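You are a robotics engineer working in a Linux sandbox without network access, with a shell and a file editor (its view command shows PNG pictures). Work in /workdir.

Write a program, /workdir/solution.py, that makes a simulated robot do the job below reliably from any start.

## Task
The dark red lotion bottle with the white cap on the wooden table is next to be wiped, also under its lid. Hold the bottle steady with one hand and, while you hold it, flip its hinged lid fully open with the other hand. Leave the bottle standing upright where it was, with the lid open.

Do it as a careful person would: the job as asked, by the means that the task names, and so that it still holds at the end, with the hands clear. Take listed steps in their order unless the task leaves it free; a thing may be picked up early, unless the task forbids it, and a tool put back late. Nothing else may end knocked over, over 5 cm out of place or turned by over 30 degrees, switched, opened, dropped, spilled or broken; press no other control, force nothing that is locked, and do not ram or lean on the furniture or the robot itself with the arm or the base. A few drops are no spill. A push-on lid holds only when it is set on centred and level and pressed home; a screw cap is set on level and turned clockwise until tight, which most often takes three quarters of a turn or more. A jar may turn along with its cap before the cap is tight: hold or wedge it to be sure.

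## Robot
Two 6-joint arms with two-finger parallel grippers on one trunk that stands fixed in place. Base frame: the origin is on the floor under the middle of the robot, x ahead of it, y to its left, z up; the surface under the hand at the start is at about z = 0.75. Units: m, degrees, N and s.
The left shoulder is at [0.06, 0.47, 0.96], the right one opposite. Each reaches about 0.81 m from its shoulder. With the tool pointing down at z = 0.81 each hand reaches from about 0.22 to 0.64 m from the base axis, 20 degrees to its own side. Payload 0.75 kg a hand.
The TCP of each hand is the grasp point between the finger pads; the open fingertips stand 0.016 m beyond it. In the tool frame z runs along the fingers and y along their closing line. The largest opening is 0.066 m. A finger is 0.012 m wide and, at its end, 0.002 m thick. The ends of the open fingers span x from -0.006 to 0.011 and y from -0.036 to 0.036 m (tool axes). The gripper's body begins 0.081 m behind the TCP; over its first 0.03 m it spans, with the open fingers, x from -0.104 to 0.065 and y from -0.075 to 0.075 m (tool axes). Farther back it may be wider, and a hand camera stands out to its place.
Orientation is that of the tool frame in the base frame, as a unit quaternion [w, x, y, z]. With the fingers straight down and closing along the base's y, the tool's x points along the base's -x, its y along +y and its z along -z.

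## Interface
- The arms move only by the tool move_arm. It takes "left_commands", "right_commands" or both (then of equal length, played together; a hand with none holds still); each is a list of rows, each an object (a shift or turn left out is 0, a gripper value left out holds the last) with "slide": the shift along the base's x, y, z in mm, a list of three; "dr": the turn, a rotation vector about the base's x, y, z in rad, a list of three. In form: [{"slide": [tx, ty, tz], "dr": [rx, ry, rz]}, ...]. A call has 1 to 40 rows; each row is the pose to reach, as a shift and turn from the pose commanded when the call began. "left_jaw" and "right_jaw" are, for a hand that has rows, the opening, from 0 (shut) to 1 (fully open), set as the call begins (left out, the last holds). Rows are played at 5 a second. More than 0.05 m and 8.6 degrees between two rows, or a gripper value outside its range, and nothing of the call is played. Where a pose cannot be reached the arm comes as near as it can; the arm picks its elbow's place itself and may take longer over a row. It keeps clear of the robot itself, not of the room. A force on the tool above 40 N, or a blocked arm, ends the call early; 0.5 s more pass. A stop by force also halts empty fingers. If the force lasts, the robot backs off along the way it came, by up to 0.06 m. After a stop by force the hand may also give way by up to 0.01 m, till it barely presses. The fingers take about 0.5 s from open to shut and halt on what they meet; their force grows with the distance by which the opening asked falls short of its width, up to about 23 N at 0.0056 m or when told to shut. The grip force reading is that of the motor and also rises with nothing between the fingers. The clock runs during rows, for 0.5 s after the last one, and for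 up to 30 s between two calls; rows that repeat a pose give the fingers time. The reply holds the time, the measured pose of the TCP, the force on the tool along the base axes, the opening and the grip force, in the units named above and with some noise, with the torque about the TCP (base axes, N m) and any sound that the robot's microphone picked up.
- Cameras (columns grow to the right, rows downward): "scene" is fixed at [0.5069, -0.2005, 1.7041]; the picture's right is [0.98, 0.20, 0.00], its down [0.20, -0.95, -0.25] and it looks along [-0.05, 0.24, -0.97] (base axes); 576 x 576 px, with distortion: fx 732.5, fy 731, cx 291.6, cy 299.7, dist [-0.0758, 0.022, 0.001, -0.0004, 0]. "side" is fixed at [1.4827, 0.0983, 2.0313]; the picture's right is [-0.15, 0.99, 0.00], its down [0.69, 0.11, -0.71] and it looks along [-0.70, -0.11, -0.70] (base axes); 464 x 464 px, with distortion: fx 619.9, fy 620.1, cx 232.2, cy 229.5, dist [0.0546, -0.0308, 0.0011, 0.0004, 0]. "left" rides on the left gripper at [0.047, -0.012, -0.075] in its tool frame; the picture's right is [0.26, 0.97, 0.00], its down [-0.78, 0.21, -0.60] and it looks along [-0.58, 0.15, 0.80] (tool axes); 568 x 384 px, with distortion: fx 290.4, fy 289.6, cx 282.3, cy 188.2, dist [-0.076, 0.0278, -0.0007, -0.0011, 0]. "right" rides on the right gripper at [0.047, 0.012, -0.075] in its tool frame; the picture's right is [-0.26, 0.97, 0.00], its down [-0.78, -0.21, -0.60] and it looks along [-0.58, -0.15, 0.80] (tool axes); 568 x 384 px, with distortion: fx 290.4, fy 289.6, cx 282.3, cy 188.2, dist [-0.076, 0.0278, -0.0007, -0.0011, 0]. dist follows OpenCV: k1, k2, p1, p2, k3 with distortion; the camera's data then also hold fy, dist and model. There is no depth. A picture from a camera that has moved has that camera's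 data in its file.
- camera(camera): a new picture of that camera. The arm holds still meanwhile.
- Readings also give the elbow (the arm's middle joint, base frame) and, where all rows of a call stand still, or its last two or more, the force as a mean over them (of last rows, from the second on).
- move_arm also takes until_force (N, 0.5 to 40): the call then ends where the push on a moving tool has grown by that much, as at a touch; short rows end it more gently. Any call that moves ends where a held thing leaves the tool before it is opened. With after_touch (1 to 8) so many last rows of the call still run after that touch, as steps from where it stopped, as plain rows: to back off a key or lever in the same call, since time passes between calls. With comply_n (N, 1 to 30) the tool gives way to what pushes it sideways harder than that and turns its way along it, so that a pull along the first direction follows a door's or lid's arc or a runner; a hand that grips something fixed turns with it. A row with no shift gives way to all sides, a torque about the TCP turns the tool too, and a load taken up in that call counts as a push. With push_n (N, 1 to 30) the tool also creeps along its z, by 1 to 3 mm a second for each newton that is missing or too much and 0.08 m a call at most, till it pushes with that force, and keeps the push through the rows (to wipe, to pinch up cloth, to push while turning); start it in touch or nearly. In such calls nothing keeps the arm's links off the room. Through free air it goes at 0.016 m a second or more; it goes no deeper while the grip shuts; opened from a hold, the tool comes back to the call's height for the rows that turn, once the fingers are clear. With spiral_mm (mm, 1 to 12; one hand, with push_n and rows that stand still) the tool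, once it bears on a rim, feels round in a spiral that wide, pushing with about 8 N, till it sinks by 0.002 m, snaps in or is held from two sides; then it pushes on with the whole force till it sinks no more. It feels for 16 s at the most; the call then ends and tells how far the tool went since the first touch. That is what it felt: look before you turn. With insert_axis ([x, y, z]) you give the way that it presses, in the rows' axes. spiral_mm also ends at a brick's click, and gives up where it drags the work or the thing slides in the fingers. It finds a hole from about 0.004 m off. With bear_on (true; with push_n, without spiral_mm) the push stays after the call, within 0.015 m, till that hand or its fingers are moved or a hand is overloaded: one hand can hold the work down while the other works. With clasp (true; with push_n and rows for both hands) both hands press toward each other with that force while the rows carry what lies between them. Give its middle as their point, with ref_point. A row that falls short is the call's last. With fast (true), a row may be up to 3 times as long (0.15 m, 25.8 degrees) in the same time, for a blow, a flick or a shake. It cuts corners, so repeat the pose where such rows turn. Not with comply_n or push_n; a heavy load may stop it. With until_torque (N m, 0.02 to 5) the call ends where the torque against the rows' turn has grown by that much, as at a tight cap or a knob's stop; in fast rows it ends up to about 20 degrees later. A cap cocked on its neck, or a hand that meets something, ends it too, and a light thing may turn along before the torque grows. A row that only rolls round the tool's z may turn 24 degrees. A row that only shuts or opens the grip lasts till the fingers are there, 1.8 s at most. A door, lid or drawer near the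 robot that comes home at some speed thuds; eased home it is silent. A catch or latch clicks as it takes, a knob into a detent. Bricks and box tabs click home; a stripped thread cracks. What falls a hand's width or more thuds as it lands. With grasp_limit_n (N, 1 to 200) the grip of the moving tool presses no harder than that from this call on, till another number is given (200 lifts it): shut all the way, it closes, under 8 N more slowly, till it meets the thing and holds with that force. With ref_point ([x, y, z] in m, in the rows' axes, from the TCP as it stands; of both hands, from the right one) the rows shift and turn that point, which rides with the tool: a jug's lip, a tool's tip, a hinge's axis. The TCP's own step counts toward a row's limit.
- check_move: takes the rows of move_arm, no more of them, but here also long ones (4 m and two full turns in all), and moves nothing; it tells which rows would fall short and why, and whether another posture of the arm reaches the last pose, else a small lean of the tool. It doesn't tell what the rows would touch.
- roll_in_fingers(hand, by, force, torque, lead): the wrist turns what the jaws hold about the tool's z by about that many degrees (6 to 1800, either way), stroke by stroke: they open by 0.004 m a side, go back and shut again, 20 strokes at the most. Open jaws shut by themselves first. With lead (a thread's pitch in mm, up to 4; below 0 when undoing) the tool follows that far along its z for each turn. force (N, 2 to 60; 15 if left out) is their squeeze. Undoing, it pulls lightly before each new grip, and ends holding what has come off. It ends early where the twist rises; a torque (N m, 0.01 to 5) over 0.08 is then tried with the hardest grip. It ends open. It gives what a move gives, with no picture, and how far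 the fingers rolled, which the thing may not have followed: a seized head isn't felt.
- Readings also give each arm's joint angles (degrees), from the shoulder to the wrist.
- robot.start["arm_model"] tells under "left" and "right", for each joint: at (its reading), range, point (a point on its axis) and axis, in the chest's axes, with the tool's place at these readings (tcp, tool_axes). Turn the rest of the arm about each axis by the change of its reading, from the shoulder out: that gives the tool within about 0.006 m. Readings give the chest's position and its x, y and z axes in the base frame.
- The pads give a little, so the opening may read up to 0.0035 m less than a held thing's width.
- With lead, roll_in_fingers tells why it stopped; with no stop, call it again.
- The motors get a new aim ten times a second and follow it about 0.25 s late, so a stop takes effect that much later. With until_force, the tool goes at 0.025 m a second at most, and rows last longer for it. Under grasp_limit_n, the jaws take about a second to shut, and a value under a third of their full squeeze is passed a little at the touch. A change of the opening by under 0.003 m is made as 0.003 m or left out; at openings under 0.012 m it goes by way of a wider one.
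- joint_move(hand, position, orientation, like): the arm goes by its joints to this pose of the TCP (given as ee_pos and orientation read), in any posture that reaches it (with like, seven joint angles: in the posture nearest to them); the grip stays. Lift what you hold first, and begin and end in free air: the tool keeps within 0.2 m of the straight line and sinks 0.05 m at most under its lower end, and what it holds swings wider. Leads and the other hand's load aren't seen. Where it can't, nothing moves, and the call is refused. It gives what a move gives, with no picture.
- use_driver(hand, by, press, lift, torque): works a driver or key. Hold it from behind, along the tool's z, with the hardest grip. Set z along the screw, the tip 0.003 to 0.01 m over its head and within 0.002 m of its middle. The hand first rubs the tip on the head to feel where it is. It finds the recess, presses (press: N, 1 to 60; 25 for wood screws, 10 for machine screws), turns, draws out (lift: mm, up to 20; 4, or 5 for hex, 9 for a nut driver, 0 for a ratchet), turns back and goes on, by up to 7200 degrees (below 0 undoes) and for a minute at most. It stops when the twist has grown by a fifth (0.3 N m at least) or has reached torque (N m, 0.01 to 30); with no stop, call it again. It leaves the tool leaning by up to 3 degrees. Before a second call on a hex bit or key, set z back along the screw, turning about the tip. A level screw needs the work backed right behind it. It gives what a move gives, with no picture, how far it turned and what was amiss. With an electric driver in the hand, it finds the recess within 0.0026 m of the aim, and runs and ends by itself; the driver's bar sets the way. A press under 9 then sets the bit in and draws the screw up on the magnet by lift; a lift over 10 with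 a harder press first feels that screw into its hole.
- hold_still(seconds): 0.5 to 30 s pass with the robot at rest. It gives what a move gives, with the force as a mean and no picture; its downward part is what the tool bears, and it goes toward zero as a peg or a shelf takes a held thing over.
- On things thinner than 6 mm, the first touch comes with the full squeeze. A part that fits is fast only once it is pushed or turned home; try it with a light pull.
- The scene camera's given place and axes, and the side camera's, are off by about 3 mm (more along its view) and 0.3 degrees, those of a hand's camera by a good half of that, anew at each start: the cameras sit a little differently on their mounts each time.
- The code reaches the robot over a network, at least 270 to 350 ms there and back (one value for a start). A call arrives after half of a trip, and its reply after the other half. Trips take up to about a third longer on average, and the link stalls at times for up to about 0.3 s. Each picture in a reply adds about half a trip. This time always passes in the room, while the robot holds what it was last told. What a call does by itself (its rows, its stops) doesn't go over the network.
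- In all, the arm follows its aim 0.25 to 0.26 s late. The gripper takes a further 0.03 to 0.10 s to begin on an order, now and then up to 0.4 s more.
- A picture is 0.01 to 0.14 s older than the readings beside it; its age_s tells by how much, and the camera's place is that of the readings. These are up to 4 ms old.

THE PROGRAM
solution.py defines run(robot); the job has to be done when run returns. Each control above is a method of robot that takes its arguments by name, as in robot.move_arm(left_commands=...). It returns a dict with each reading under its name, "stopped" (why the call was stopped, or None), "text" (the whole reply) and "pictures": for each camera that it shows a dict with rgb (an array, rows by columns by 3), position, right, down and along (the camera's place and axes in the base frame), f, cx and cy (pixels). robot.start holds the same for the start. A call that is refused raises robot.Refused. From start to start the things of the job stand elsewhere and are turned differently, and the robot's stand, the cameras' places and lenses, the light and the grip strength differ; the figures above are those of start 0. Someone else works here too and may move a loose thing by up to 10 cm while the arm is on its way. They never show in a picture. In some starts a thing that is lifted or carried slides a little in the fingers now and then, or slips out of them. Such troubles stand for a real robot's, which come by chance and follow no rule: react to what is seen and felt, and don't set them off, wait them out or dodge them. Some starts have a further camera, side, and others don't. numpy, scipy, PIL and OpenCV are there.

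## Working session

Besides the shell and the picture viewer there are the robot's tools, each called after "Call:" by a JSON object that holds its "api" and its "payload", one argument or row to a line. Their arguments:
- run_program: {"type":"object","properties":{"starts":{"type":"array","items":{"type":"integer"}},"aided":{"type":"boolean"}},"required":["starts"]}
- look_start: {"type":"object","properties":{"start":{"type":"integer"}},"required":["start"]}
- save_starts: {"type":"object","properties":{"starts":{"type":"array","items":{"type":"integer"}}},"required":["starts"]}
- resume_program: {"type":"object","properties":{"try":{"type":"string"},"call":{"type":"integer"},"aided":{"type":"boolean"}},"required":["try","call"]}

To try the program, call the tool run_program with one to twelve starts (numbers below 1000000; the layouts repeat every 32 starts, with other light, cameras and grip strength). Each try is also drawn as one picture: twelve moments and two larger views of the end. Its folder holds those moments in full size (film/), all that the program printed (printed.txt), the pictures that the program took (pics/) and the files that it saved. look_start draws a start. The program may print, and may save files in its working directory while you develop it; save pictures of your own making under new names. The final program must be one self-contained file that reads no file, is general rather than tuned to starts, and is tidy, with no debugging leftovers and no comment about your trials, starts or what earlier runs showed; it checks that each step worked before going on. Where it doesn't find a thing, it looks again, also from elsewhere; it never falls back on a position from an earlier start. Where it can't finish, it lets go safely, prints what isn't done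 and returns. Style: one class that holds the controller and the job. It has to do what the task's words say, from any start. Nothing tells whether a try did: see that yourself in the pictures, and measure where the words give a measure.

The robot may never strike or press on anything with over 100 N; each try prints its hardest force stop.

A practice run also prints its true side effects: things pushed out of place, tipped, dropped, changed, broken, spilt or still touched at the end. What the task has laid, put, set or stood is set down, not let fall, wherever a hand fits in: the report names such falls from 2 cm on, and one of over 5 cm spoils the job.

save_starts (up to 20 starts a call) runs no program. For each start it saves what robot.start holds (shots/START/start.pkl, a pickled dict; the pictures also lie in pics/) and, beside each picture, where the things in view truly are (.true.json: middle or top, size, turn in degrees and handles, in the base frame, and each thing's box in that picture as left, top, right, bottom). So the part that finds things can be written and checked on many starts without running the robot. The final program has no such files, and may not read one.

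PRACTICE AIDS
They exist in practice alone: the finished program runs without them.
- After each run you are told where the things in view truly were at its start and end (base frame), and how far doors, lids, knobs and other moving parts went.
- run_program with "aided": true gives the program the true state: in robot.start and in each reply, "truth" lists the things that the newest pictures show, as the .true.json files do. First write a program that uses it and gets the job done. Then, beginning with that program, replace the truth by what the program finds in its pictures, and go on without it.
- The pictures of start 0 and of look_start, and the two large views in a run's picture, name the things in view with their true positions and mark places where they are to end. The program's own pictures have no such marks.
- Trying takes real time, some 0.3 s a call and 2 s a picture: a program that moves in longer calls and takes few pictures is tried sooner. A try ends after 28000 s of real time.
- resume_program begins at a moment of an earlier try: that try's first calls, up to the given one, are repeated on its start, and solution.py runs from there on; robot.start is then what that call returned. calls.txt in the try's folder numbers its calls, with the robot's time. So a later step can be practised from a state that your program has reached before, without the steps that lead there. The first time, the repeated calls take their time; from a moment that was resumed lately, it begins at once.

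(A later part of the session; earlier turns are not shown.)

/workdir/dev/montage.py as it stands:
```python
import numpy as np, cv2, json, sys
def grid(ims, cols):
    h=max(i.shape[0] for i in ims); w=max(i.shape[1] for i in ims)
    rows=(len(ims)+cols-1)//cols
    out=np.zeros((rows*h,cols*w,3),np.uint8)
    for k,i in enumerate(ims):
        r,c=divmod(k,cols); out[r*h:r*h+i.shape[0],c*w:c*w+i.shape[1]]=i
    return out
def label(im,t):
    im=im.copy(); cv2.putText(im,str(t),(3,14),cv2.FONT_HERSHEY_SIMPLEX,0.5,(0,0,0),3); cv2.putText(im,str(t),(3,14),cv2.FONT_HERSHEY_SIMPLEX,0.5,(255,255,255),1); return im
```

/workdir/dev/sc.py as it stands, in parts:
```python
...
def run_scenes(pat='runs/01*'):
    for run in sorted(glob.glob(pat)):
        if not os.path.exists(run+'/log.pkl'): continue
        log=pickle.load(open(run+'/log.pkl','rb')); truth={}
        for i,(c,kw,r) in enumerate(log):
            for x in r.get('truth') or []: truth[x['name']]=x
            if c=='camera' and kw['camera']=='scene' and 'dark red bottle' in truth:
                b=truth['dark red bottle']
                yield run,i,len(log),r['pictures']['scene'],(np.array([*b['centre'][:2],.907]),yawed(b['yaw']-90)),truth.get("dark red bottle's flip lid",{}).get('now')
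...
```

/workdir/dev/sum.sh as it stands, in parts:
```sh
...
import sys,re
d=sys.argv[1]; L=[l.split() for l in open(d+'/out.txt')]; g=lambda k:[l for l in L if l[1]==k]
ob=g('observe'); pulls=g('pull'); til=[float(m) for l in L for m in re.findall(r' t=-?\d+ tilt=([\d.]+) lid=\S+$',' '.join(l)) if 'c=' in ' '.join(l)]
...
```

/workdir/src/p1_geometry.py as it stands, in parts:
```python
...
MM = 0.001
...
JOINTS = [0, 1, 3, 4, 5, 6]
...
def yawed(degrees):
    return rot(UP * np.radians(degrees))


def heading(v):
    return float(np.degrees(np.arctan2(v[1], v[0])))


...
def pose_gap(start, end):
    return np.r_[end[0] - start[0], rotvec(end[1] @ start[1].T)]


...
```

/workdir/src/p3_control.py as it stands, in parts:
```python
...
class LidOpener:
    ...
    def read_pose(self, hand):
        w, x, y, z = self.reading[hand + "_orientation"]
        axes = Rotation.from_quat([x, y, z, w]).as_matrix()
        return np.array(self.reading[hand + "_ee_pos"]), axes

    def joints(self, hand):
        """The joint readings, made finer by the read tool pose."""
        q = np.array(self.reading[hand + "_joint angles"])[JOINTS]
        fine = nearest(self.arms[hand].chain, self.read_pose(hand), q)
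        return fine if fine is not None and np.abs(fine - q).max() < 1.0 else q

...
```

Call:
{"api": "run_program", "payload": {
  "starts": [3094,3095,3096,3097,3098,3099,3100,3101,3102,3103]
}}

```text
start 3094: the program ran to its end; ended at 172 s after 84 calls; force stops 0; side effects: none; picture: runs/034_start3094/film.png
truly, at the start (base frame, m): dark red bottle middle [0.518, 0.045, 0.83], turned 45.0 degrees; dark red bottle's flip lid middle [0.518, 0.045, 0.912], turned to -0.0 degrees (shut 0.0, open 150.0); dark green bottle middle [0.623, 0.141, 0.77], turned 166.0 degrees; dark green bottle's flip lid middle [0.644, 0.221, 0.77], turned to -0.0 degrees (shut 0.0, open 150.0)
truly, at the end (base frame, m): dark red bottle middle [0.52, 0.042, 0.83], turned 36.0 degrees; dark red bottle's flip lid middle [0.505, 0.063, 0.909], turned to 150.0 degrees (shut 0.0, open 150.0); small trash bin middle [0.58, -0.5, 0.831], turned -60.0 degrees
truly, parts that move: dark red bottle's flip lid turns from 0 (shut) to 150 (open) degrees: -0 at the start, -0 to 150 on the way, 150 at the end; dark green bottle's flip lid turns from 0 (shut) to 150 (open) degrees: -0 at the start, -0 to -0 on the way, -0 at the end; lilac bottle's flip lid turns from 0 (shut) to 150 (open) degrees: -0 at the start, -0 to -0 on the way, -0 at the end; beige bottle's flip lid turns from 0 (shut) to 150 (open) degrees: -0 at the start, -0 to -0 on the way, -0 at the end
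Done: the bottle stands where it was, with its lid fully open.

start 3095: the program ran to its end; ended at 165 s after 77 calls; force stops 0; side effects: none; picture: runs/034_start3095/film.png
truly, at the start (base frame, m): dark red bottle middle [0.545, 0.014, 0.83], turned 80.0 degrees; dark red bottle's flip lid middle [0.545, 0.014, 0.912], turned to -0.0 degrees (shut 0.0, open 150.0)
truly, at the end (base frame, m): dark red bottle middle [0.546, 0.012, 0.83], turned 75.0 degrees; dark red bottle's flip lid middle [0.522, 0.018, 0.909], turned to 150.0 degrees (shut 0.0, open 150.0)
truly, parts that move: dark red bottle's flip lid turns from 0 (shut) to 150 (open) degrees: -0 at the start, -0 to 150 on the way, 150 at the end; dark green bottle's flip lid turns from 0 (shut) to 150 (open) degrees: -0 at the start, -0 to -0 on the way, -0 at the end; lilac bottle's flip lid turns from 0 (shut) to 150 (open) degrees: -0 at the start, -0 to -0 on the way, -0 at the end; beige bottle's flip lid turns from 0 (shut) to 150 (open) degrees: -0 at the start, -0 to -0 on the way, -0 at the end
Done: the bottle stands where it was, with its lid fully open.

start 3096: the program ran to its end; ended at 121 s after 57 calls; force stops 0; side effects: none; picture: runs/034_start3096/film.png
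truly, at the start (base frame, m): dark red bottle middle [0.54, 0.055, 0.83], turned -98.0 degrees; dark red bottle's flip lid middle [0.54, 0.055, 0.912], turned to -0.0 degrees (shut 0.0, open 150.0); dark green bottle middle [0.673, 0.191, 0.77], turned 166.0 degrees
truly, at the end (base frame, m): dark red bottle middle [0.55, 0.052, 0.83], turned -100.0 degrees; dark red bottle's flip lid middle [0.575, 0.048, 0.909], turned to 150.0 degrees (shut 0.0, open 150.0)
truly, parts that move: dark red bottle's flip lid turns from 0 (shut) to 150 (open) degrees: -0 at the start, -0 to 150 on the way, 150 at the end; dark green bottle's flip lid turns from 0 (shut) to 150 (open) degrees: -0 at the start, -0 to -0 on the way, -0 at the end; lilac bottle's flip lid turns from 0 (shut) to 150 (open) degrees: -0 at the start, -0 to -0 on the way, -0 at the end
Done: the bottle stands where it was, with its lid fully open.

start 3097: the program ran to its end; ended at 167 s after 80 calls; force stops 0; side effects: none; picture: runs/034_start3097/film.png
truly, at the start (base frame, m): dark red bottle middle [0.528, 0.085, 0.83], turned 35.0 degrees; dark red bottle's flip lid middle [0.528, 0.085, 0.912], turned to -0.0 degrees (shut 0.0, open 150.0)
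truly, at the end (base frame, m): dark red bottle middle [0.532, 0.082, 0.83], turned 31.0 degrees; dark red bottle's flip lid middle [0.519, 0.104, 0.909], turned to 150.0 degrees (shut 0.0, open 150.0)
truly, parts that move: dark red bottle's flip lid turns from 0 (shut) to 150 (open) degrees: -0 at the start, -0 to 150 on the way, 150 at the end; dark green bottle's flip lid turns from 0 (shut) to 150 (open) degrees: -0 at the start, -0 to -0 on the way, -0 at the end; lilac bottle's flip lid turns from 0 (shut) to 150 (open) degrees: -0 at the start, -0 to -0 on the way, -0 at the end
Done: the bottle stands where it was, with its lid fully open.

start 3098: the program ran to its end; ended at 125 s after 58 calls; force stops 0; side effects: none; picture: runs/034_start3098/film.png
truly, at the start (base frame, m): dark red bottle middle [0.463, 0.093, 0.83], turned -84.0 degrees; dark red bottle's flip lid middle [0.463, 0.093, 0.912], turned to -0.0 degrees (shut 0.0, open 150.0); dark green bottle middle [0.623, 0.141, 0.77], turned 166.0 degrees; dark green bottle's flip lid middle [0.644, 0.221, 0.77], turned to -0.0 degrees (shut 0.0, open 150.0); lilac bottle middle [0.691, 0.125, 0.767], turned -14.0 degrees; lilac bottle's flip lid middle [0.71, 0.198, 0.767], turned to -0.0 degrees (shut 0.0, open 150.0)
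truly, at the end (base frame, m): dark red bottle middle [0.465, 0.096, 0.83], turned -86.0 degrees; dark red bottle's flip lid middle [0.49, 0.098, 0.909], turned to 150.0 degrees (shut 0.0, open 150.0); small trash bin middle [0.58, -0.5, 0.831], turned -60.0 degrees
truly, parts that move: dark red bottle's flip lid turns from 0 (shut) to 150 (open) degrees: -0 at the start, -0 to 150 on the way, 150 at the end; dark green bottle's flip lid turns from 0 (shut) to 150 (open) degrees: -0 at the start, -0 to -0 on the way, -0 at the end; lilac bottle's flip lid turns from 0 (shut) to 150 (open) degrees: -0 at the start, -0 to -0 on the way, -0 at the end
Done: the bottle stands where it was, with its lid fully open.

start 3099: the program ran to its end; ended at 123 s after 57 calls; force stops 0; side effects: none; picture: runs/034_start3099/film.png
truly, at the start (base frame, m): dark red bottle middle [0.526, -0.017, 0.83], turned 145.0 degrees; dark red bottle's flip lid middle [0.526, -0.017, 0.912], turned to -0.0 degrees (shut 0.0, open 150.0); dark green bottle middle [0.673, 0.191, 0.77], turned 166.0 degrees
truly, at the end (base frame, m): dark red bottle middle [0.532, -0.014, 0.83], turned 145.0 degrees; dark red bottle's flip lid middle [0.517, -0.035, 0.909], turned to 150.0 degrees (shut 0.0, open 150.0)
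truly, parts that move: dark red bottle's flip lid turns from 0 (shut) to 150 (open) degrees: -0 at the start, -0 to 150 on the way, 150 at the end; dark green bottle's flip lid turns from 0 (shut) to 150 (open) degrees: -0 at the start, -0 to -0 on the way, -0 at the end; lilac bottle's flip lid turns from 0 (shut) to 150 (open) degrees: -0 at the start, -0 to -0 on the way, -0 at the end
Done: the bottle stands where it was, with its lid fully open.

start 3100: the program ran to its end; ended at 167 s after 79 calls; force stops 0; side effects: none; picture: runs/034_start3100/film.png
truly, at the start (base frame, m): dark red bottle middle [0.547, 0.101, 0.83], turned 28.0 degrees; dark red bottle's flip lid middle [0.547, 0.101, 0.912], turned to -0.0 degrees (shut 0.0, open 150.0); dark green bottle middle [0.673, 0.191, 0.77], turned 166.0 degrees; dark green bottle's flip lid middle [0.694, 0.271, 0.77], turned to -0.0 degrees (shut 0.0, open 150.0)
truly, at the end (base frame, m): dark red bottle middle [0.55, 0.094, 0.83], turned 23.0 degrees; dark red bottle's flip lid middle [0.54, 0.117, 0.909], turned to 150.0 degrees (shut 0.0, open 150.0)
truly, parts that move: dark red bottle's flip lid turns from 0 (shut) to 150 (open) degrees: -0 at the start, -0 to 150 on the way, 150 at the end; dark green bottle's flip lid turns from 0 (shut) to 150 (open) degrees: -0 at the start, -0 to -0 on the way, -0 at the end; lilac bottle's flip lid turns from 0 (shut) to 150 (open) degrees: -0 at the start, -0 to -0 on the way, -0 at the end
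Done: the bottle stands where it was, with its lid fully open.

start 3101: the program ran to its end; ended at 194 s after 98 calls; force stops 0; side effects: none; picture: runs/034_start3101/film.png
truly, at the start (base frame, m): dark red bottle middle [0.492, -0.069, 0.83], turned -168.0 degrees; dark red bottle's flip lid middle [0.492, -0.069, 0.912], turned to -0.0 degrees (shut 0.0, open 150.0)
truly, at the end (base frame, m): dark red bottle middle [0.495, -0.075, 0.83], turned -168.0 degrees; dark red bottle's flip lid middle [0.5, -0.099, 0.909], turned to 150.0 degrees (shut 0.0, open 150.0)
truly, parts that move: dark red bottle's flip lid turns from 0 (shut) to 150 (open) degrees: -0 at the start, -0 to 150 on the way, 150 at the end; dark green bottle's flip lid turns from 0 (shut) to 150 (open) degrees: -0 at the start, -0 to -0 on the way, -0 at the end; lilac bottle's flip lid turns from 0 (shut) to 150 (open) degrees: -0 at the start, -0 to -0 on the way, -0 at the end
Done: the bottle stands where it was, with its lid fully open.

start 3102: the program ran to its end; ended at 173 s after 82 calls; force stops 0; side effects: none; picture: runs/034_start3102/film.png
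truly, at the start (base frame, m): dark red bottle middle [0.615, -0.088, 0.83], turned 97.0 degrees; dark red bottle's flip lid middle [0.615, -0.088, 0.912], turned to -0.0 degrees (shut 0.0, open 150.0); dark green bottle middle [0.673, 0.141, 0.77], turned 166.0 degrees
truly, at the end (base frame, m): dark red bottle middle [0.612, -0.091, 0.83], turned 96.0 degrees; dark red bottle's flip lid middle [0.587, -0.094, 0.909], turned to 150.0 degrees (shut 0.0, open 150.0)
truly, parts that move: dark red bottle's flip lid turns from 0 (shut) to 150 (open) degrees: -0 at the start, -0 to 150 on the way, 150 at the end; dark green bottle's flip lid turns from 0 (shut) to 150 (open) degrees: -0 at the start, -0 to -0 on the way, -0 at the end; lilac bottle's flip lid turns from 0 (shut) to 150 (open) degrees: -0 at the start, -0 to -0 on the way, -0 at the end; beige bottle's flip lid turns from 0 (shut) to 150 (open) degrees: -0 at the start, -0 to -0 on the way, -0 at the end
Done: the bottle stands where it was, with its lid fully open.

start 3103: the program ran to its end; ended at 179 s after 87 calls; force stops 0; side effects: none; picture: runs/034_start3103/film.png
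truly, at the start (base frame, m): dark red bottle middle [0.61, -0.096, 0.83], turned -177.0 degrees; dark red bottle's flip lid middle [0.61, -0.096, 0.912], turned to -0.0 degrees (shut 0.0, open 150.0)
truly, at the end (base frame, m): dark red bottle middle [0.618, -0.097, 0.83], turned -170.0 degrees; dark red bottle's flip lid middle [0.622, -0.122, 0.909], turned to 150.0 degrees (shut 0.0, open 150.0)
truly, parts that move: dark red bottle's flip lid turns from 0 (shut) to 150 (open) degrees: -0 at the start, -0 to 150 on the way, 150 at the end; dark green bottle's flip lid turns from 0 (shut) to 150 (open) degrees: -0 at the start, -0 to -0 on the way, -0 at the end; lilac bottle's flip lid turns from 0 (shut) to 150 (open) degrees: -0 at the start, -0 to -0 on the way, -0 at the end; beige bottle's flip lid turns from 0 (shut) to 150 (open) degrees: -0 at the start, -0 to -0 on the way, -0 at the end
Done: the bottle stands where it was, with its lid fully open.
```

```bash
cd /workdir; python3 - <<'E'
import glob,re
for d in sorted(glob.glob('runs/03[234]_*')):
    L=[l.split() for l in open(d+'/calls.txt')]
    s=''.join({'move_arm':'m','camera':'c','joint_move':'J'}[l[3]] for l in L)
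    s2=re.sub(r'm{4,}',lambda m:'[%d]'%len(m.group()),s)
    long=[len(x) for x in re.findall(r'm{11,}',s)]
    print(d[9:],len(L),'pull blocks',long, s2 if len(long)!=1 or d.endswith(('3101','2060','1030')) else '')
E
md5sum solution.py runs/034_start3101/solution.py
```

```text
start1024 83 pull blocks [16] 
start1025 57 pull blocks [14] 
start1026 82 pull blocks [17] 
start1027 58 pull blocks [15] 
start1028 60 pull blocks [14] 
start1029 78 pull blocks [13] 
start1030 71 pull blocks [15] JJcJmccmccmcmmmcJmcmc[15]ccmmc[8]ccmJmmmcmmmcmmcJ[4]Jc
start1031 99 pull blocks [12] 
start1032 55 pull blocks [12] 
start1033 57 pull blocks [14] 
start1034 55 pull blocks [12] 
start2059 60 pull blocks [17] 
start2060 82 pull blocks [14] JJcJmccmccmcmmmcJmcmc[14]ccc[8]ccc[8]ccmmmJmmmc[4]cmmcJ[4]Jc
start2061 57 pull blocks [14] 
start2062 83 pull blocks [16] 
start2063 63 pull blocks [17] 
start2064 59 pull blocks [14] 
start2065 56 pull blocks [13] 
start2066 83 pull blocks [15] 
start2067 85 pull blocks [16] 
start2068 61 pull blocks [18] 
start2069 59 pull blocks [16] 
start3094 84 pull blocks [17] 
start3095 77 pull blocks [12] 
start3096 57 pull blocks [14] 
start3097 80 pull blocks [15] 
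start3098 58 pull blocks [14] 
start3099 57 pull blocks [12] 
start3100 79 pull blocks [13] 
start3101 98 pull blocks [17, 17] JJcJmccmccmc[6]cJmcmc[17]ccmmc[17]ccmmc[8]ccmJmmmcmmmcmmcJ[4]Jc
start3102 82 pull blocks [13] 
start3103 87 pull blocks [14] 
11e38926623eaa75945977046ab1d657  solution.py
11e38926623eaa75945977046ab1d657  runs/034_start3101/solution.py
```

View /workdir/runs/034_start3101/film.png

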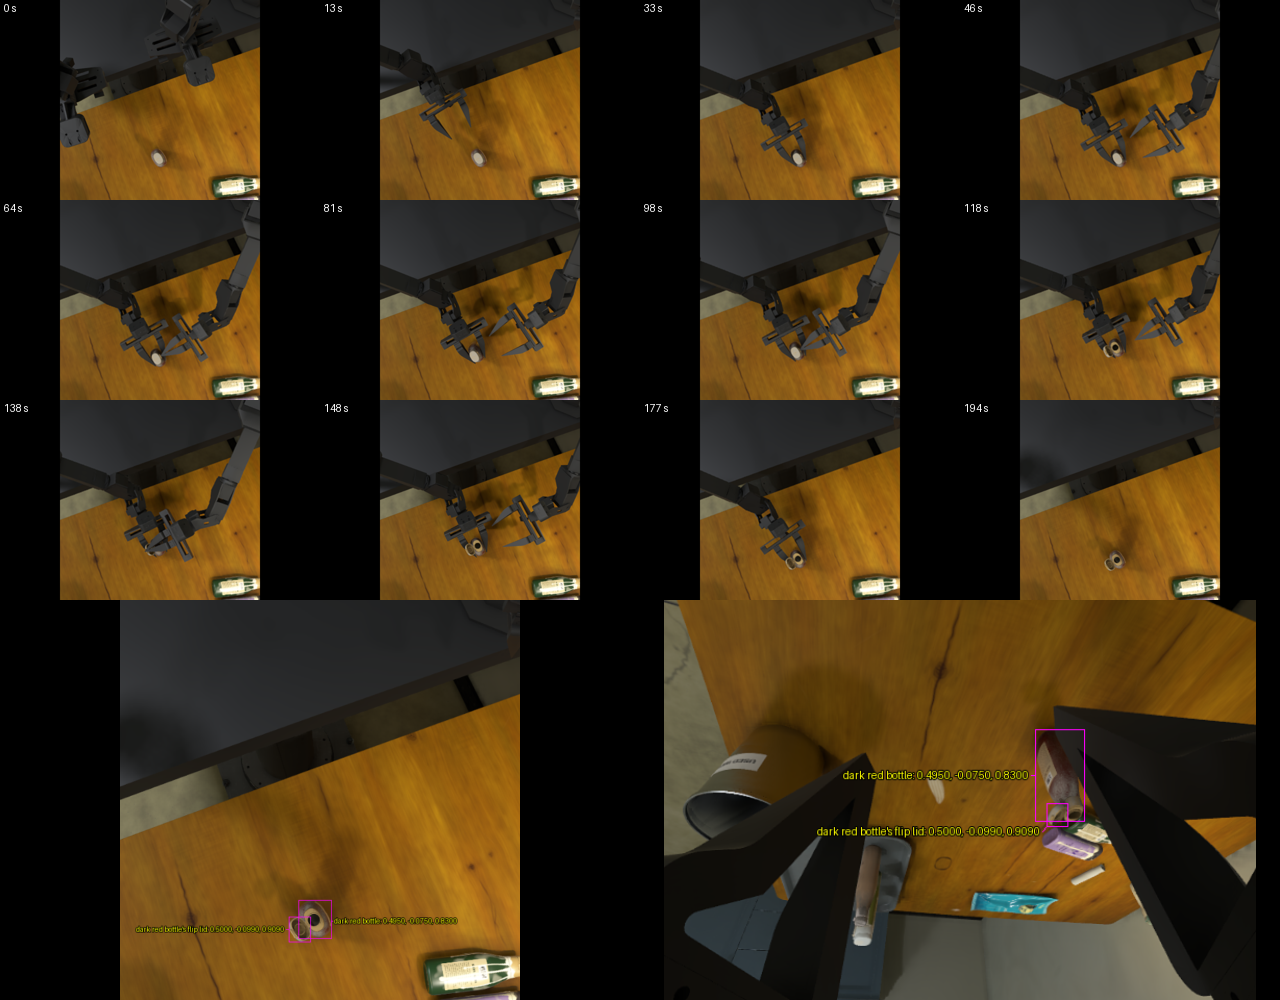

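```bash
cd /workdir; cp solution.py v/final_c.py; cat > solution.py <<'E'
def run(robot):
    r=robot.start
    print({k:v for k,v in r.items() if any(w in k for w in ('mean force','ee_pos','width'))})
    print([(t['name'],t.get('tilt'),t.get('now')) for t in robot.camera(camera='scene').get('truth',[]) if 'red' in t['name']])
E
```

```text
(no output)
```

Call:
{"api": "resume_program", "payload": {
  "try": "034_start3101",
  "call": 36,
  "aided": true
}}

```text
start 3101: the program ran to its end; ended at 70 s after 1 calls; force stops 0; side effects: red bottle is still touched; picture: runs/035_start3101/film.png
truly, at the start (base frame, m): dark red bottle middle [0.492, -0.069, 0.83], turned -168.0 degrees; dark red bottle's flip lid middle [0.492, -0.069, 0.912], turned to -0.0 degrees (shut 0.0, open 150.0)
truly, at the end (base frame, m): dark red bottle middle [0.477, -0.07, 0.833], turned -168.0 degrees; dark red bottle's flip lid middle [0.488, -0.078, 0.914], turned to -0.0 degrees (shut 0.0, open 150.0); dark green bottle middle [0.673, 0.141, 0.77], turned 166.0 degrees; lilac bottle middle [0.741, 0.125, 0.767], turned -14.0 degrees; dark green bottle's flip lid middle [0.694, 0.221, 0.77], turned to -0.0 degrees (shut 0.0, open 150.0); lilac bottle's flip lid middle [0.76, 0.198, 0.767], turned to -0.0 degrees (shut 0.0, open 150.0)
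truly, parts that move: dark red bottle's flip lid turns from 0 (shut) to 150 (open) degrees: -0 at the start, -0 to 0.9 on the way, -0 at the end; dark green bottle's flip lid turns from 0 (shut) to 150 (open) degrees: -0 at the start, -0 to -0 on the way, -0 at the end; lilac bottle's flip lid turns from 0 (shut) to 150 (open) degrees: -0 at the start, -0 to -0 on the way, -0 at the end
{'left_ee_pos': [0.4967, -0.0399, 0.9708], 'left_mean force': [0.95, -0.48, -9.79], 'left_width': 0.0, 'right_ee_pos': [0.4901, -0.0663, 0.8625], 'right_mean force': [3.68, 7.42, 20.61], 'right_width': 0.0333}
[('dark red bottle', 10, None), ("dark red bottle's flip lid", None, -0.0)]
```

Call:
{"api": "resume_program", "payload": {
  "try": "034_start3101",
  "call": 37,
  "aided": true
}}

```text
start 3101: the program ran to its end; ended at 71 s after 1 calls; force stops 0; side effects: red bottle is still touched; picture: runs/036_start3101/film.png
truly, at the start (base frame, m): dark red bottle middle [0.492, -0.069, 0.83], turned -168.0 degrees; dark red bottle's flip lid middle [0.492, -0.069, 0.912], turned to -0.0 degrees (shut 0.0, open 150.0)
truly, at the end (base frame, m): dark red bottle middle [0.473, -0.07, 0.832], turned -168.0 degrees; dark red bottle's flip lid middle [0.481, -0.078, 0.914], turned to -0.0 degrees (shut 0.0, open 150.0); dark green bottle middle [0.673, 0.141, 0.77], turned 166.0 degrees; lilac bottle middle [0.741, 0.125, 0.767], turned -14.0 degrees; dark green bottle's flip lid middle [0.694, 0.221, 0.77], turned to -0.0 degrees (shut 0.0, open 150.0); lilac bottle's flip lid middle [0.76, 0.198, 0.767], turned to -0.0 degrees (shut 0.0, open 150.0)
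truly, parts that move: dark red bottle's flip lid turns from 0 (shut) to 150 (open) degrees: -0 at the start, -0 to -0 on the way, -0 at the end; dark green bottle's flip lid turns from 0 (shut) to 150 (open) degrees: -0 at the start, -0 to -0 on the way, -0 at the end; lilac bottle's flip lid turns from 0 (shut) to 150 (open) degrees: -0 at the start, -0 to -0 on the way, -0 at the end
{'left_ee_pos': [0.4968, -0.0402, 0.9793], 'left_mean force': [4.05, -3.49, -7.44], 'left_width': 0.0, 'right_ee_pos': [0.4871, -0.0659, 0.8577], 'right_mean force': [1.57, 5.14, 24.27], 'right_width': 0.0336}
[('dark red bottle', 8, None), ("dark red bottle's flip lid", None, -0.0)]
```

```bash
cd /workdir; cp v/final_c.py solution.py; md5sum solution.py runs/034_start3101/solution.py; python3 -c "import solution; print(solution.run)"; grep -c "^class " solution.py; grep -n -i -E "truth|pickle|\bopen\(|imwrite|debug|trial" solution.py; awk 'length>100' solution.py | wc -l
```

```text
11e38926623eaa75945977046ab1d657  solution.py
11e38926623eaa75945977046ab1d657  runs/034_start3101/solution.py
<function run at 0x7f593853cd60>
1
0
```

```bash
cd /workdir; cat > dev/t_tilt.py <<'E'
from sc import *
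def report(run):
    log=pickle.load(open(run+'/log.pkl','rb')); L=[l.split() for l in open(run+'/out.txt')]
    plan=[l for l in L if l[1]=='plan'][-1]; H=plan[2]; O='left' if H=='right' else 'right'
    pulls=[(int(l[0]),int(l[2])) for l in L if l[1]=='pull' and int(l[0])>int(plan[0])]
    first=[i for i,f in pulls if f==6][-1]; last=pulls[-2][0]
    if last<first: return
    T={}; tr=[]
    for c,kw,r in log:
        for x in r.get('truth') or []: T[x['name']]=x
        tr.append(dict(T))
    def P(i,h): r=log[i][2]; w,x,y,z=r[h+'_orientation']; return np.array(r[h+'_ee_pos']),Rotation.from_quat([x,y,z,w]).as_matrix()
    a,b=tr[first-1]['dark red bottle'],tr[last]['dark red bottle']
    F=yawed(heading(P(first-1,H)[1][:,2])); g=pose_gap(P(first-1,H),P(last,H)); go=pose_gap(P(first-1,O),P(last,O))
    dq=(np.array(log[last][2][H+'_joint angles'])-log[first-1][2][H+'_joint angles'])[JOINTS]
    print(run[5:].replace('start','').ljust(8),plan[3].rjust(3),'F',pulls[-2][1],'tilt',a['tilt'],b['tilt'],'mid',(F.T@(np.array(b['centre'])-a['centre'])/MM).round().astype(int),'holder',(F.T@g[:3]/MM).round().astype(int),np.degrees(F.T@g[3:]).round(1),'opener',(F.T@go[:3]/MM).round().astype(int),'dq',dq.round(1))
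for pat in sys.argv[1:]:
    for run in sorted(glob.glob(pat)):
        try: report(run)
        except Exception as e: print(run,repr(e)[:40])
E
python3 dev/t_tilt.py 'runs/016*' 'runs/018*' 'runs/021*' 'runs/028*' 'runs/031*' 'runs/015_start5[1-4]'
```

```text
016_47   -90 F 24 tilt 1 4 mid [-3  1  1] holder [0 1 0] [-2.7  0.7  1.4] opener [3 0 5] dq [-0.3 -0.2 -0.1 -2.3  1.  -1. ]
016_53    90 F 24 tilt 0 2 mid [-2 -1  1] holder [-1 -1  1] [-0.5  1.5  0.1] opener [0 0 4] dq [ 0.  -0.7 -0.1  1.9  1.6 -1.2]
016_57     0 F 18 tilt 0 1 mid [-1  0  0] holder [0 0 1] [ 1.2  2.2 -0.4] opener [-1 -1  1] dq [ 0.1 -0.9  0.  -2.3  1.5  0.6]
016_61   -90 F 24 tilt 1 2 mid [-1  1  1] holder [0 1 0] [0.6 2.2 0.2] opener [0 0 6] dq [-0.1 -0.9  0.1  1.4  2.4 -1. ]
018_71   -90 F 33 tilt 2 3 mid [-2  2  0] holder [-2  0 -1] [ 2.2  4.  -1.2] opener [-3 -1  6] dq [ 0.  -1.2 -0.7  5.5  1.8 -2.1]
018_72     0 F 18 tilt 0 2 mid [0 0 1] holder [0 1 0] [-1.   0.7  0.5] opener [-1  0  2] dq [ 0.  -0.3 -0.1 -1.8  0.6  0.6]
018_82     0 F 21 tilt 0 2 mid [-1  1  1] holder [-1  0  1] [ 0.8  0.9 -0.8] opener [-2 -1  2] dq [ 0.3 -0.5  0.   2.2  1.2 -0.8]
018_88   -90 F 18 tilt 0 0 mid [0 0 0] holder [ 0  0 -1] [-3.9  2.3  0.8] opener [-3 -1 14] dq [ 0.1 -0.4 -0.3 -3.3  1.5 -1. ]
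018_89     0 F 15 tilt 0 1 mid [ 0 -1  0] holder [ 0 -1  0] [ 0.6  1.  -0.8] opener [-1 -1  1] dq [-0.1 -0.4 -0.2 -1.8  0.4  0.7]
018_96   -90 F 15 tilt 0 1 mid [0 1 0] holder [1 1 0] [0.  1.  0.5] opener [2 0 9] dq [-0.2 -0.3  0.   0.5  1.3 -0.7]
021_140  -90 F 24 tilt 0 4 mid [-1  2  1] holder [ 3  2 -1] [-4.3  2.5 -0.5] opener [ 4 -1  5] dq [ 0.8 -0.7  0.  -1.9  3.5 -2. ]
021_141   90 F 24 tilt 1 5 mid [-5 -2  1] holder [-2 -1  0] [-0.6  1.4  0.7] opener [0 1 4] dq [ 0.4 -0.7  0.2  2.9  1.4 -1.7]
021_143  -90 F 24 tilt 0 1 mid [ 0 -1  0] holder [ 1  0 -1] [-2.2  0.8  0.6] opener [0 0 4] dq [-0.2 -0.2 -0.3 -0.8  1.3 -1.5]
028_156   90 F 27 tilt 0 4 mid [-4 -2  1] holder [-1 -2  0] [ 0.5  1.  -0.2] opener [0 1 4] dq [ 0.1 -0.4 -0.1  1.1 -1.1 -1.6]
031_69    90 F 18 tilt 0 1 mid [0 0 0] holder [0 0 0] [-0.3  1.   0.2] opener [0 1 3] dq [-0.1 -0.4 -0.1  1.2  0.6 -0.7]
031_73   -90 F 21 tilt 0 1 mid [-2 -1  1] holder [-1  0  0] [-4.3  2.6  1.7] opener [-3 -1  5] dq [-0.1 -0.7 -0.6 -4.6  1.8 -0.5]
031_75   -90 F 18 tilt 1 3 mid [-2  3  1] holder [-2  1  1] [ 1.5  1.9 -0.6] opener [-1  0  5] dq [ 0.1 -0.6 -0.4  2.7  0.9 -0.5]
runs/031_start77 IndexError('list index out of range')
015_51     0 F 21 tilt 0 2 mid [1 0 1] holder [ 1 -2  1] [ 1.   1.3 -0.5] opener [-1 -3  2] dq [ 0.1 -0.6 -0.2 -2.5  1.1  1.2]
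015_52     0 F 21 tilt 0 1 mid [0 0 0] holder [0 0 0] [ 0.5  0.9 -0.2] opener [ 0 -1  2] dq [ 0.1 -0.3 -0.1 -1.1  0.7  0.5]
015_53    90 F 27 tilt 1 4 mid [-3 -8  1] holder [-3 -5  2] [-3.6  2.3  0.5] opener [-2 -3  4] dq [ 0.3 -1.1 -0.3  2.8  2.5  0.8]
015_54     0 F 21 tilt 0 2 mid [0 0 1] holder [ 0 -1  1] [ 0.7  2.2 -0.7] opener [-2 -3  2] dq [ 0.1 -0.9 -0.1 -2.9  1.8  1.8]
```

```bash
cd /workdir; sed -n 24,42p runs/034_start3101/calls.txt | awk '{printf "%s:%.1f ", $1,$2-p; p=$2}'; echo; cat > solution.py <<'E'
def run(robot):
    r=robot.start
    print({k:v for k,v in r.items() if any(w in k for w in ('mean force','ee_pos','width'))})
    print([(t['name'],t.get('tilt'),t.get('now')) for t in robot.camera(camera='scene').get('truth',[]) if 'red' in t['name']])
E
```

```text
24:45.9 25:2.8 26:2.6 27:2.9 28:1.6 29:1.6 30:1.7 31:1.6 32:1.7 33:1.6 34:1.7 35:1.6 36:1.7 37:1.6 38:2.5 39:2.0 40:2.7 41:2.5 42:0.3 
```

Call:
{"api": "resume_program", "payload": {
  "try": "034_start3101",
  "call": 35,
  "aided": true
}}

```text
start 3101: the program ran to its end; ended at 68 s after 1 calls; force stops 0; side effects: red bottle is still touched; red bottle/flip is still touched; picture: runs/037_start3101/film.png
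truly, at the start (base frame, m): dark red bottle middle [0.492, -0.069, 0.83], turned -168.0 degrees; dark red bottle's flip lid middle [0.492, -0.069, 0.912], turned to -0.0 degrees (shut 0.0, open 150.0)
truly, at the end (base frame, m): dark red bottle middle [0.484, -0.069, 0.832], turned -168.0 degrees; dark red bottle's flip lid middle [0.49, -0.075, 0.914], turned to 0.9 degrees (shut 0.0, open 150.0); dark green bottle middle [0.673, 0.141, 0.77], turned 166.0 degrees; lilac bottle middle [0.741, 0.125, 0.767], turned -14.0 degrees; dark green bottle's flip lid middle [0.694, 0.221, 0.77], turned to -0.0 degrees (shut 0.0, open 150.0); lilac bottle's flip lid middle [0.76, 0.198, 0.767], turned to -0.0 degrees (shut 0.0, open 150.0)
truly, parts that move: dark red bottle's flip lid turns from 0 (shut) to 150 (open) degrees: -0 at the start, -0 to 0.9 on the way, 0.9 at the end; dark green bottle's flip lid turns from 0 (shut) to 150 (open) degrees: -0 at the start, -0 to -0 on the way, -0 at the end; lilac bottle's flip lid turns from 0 (shut) to 150 (open) degrees: -0 at the start, -0 to -0 on the way, -0 at the end
{'left_ee_pos': [0.4929, -0.0379, 0.9184], 'left_mean force': [5.57, -4.56, -22.29], 'left_width': 0.0, 'right_ee_pos': [0.4919, -0.0656, 0.8707], 'right_mean force': [1.39, 5.43, 20.9], 'right_width': 0.0326}
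[('dark red bottle', 6, None), ("dark red bottle's flip lid", None, 0.9)]
```

```bash
cd /workdir; cp v/final_c.py solution.py; md5sum solution.py
```

```text
11e38926623eaa75945977046ab1d657  solution.py
```

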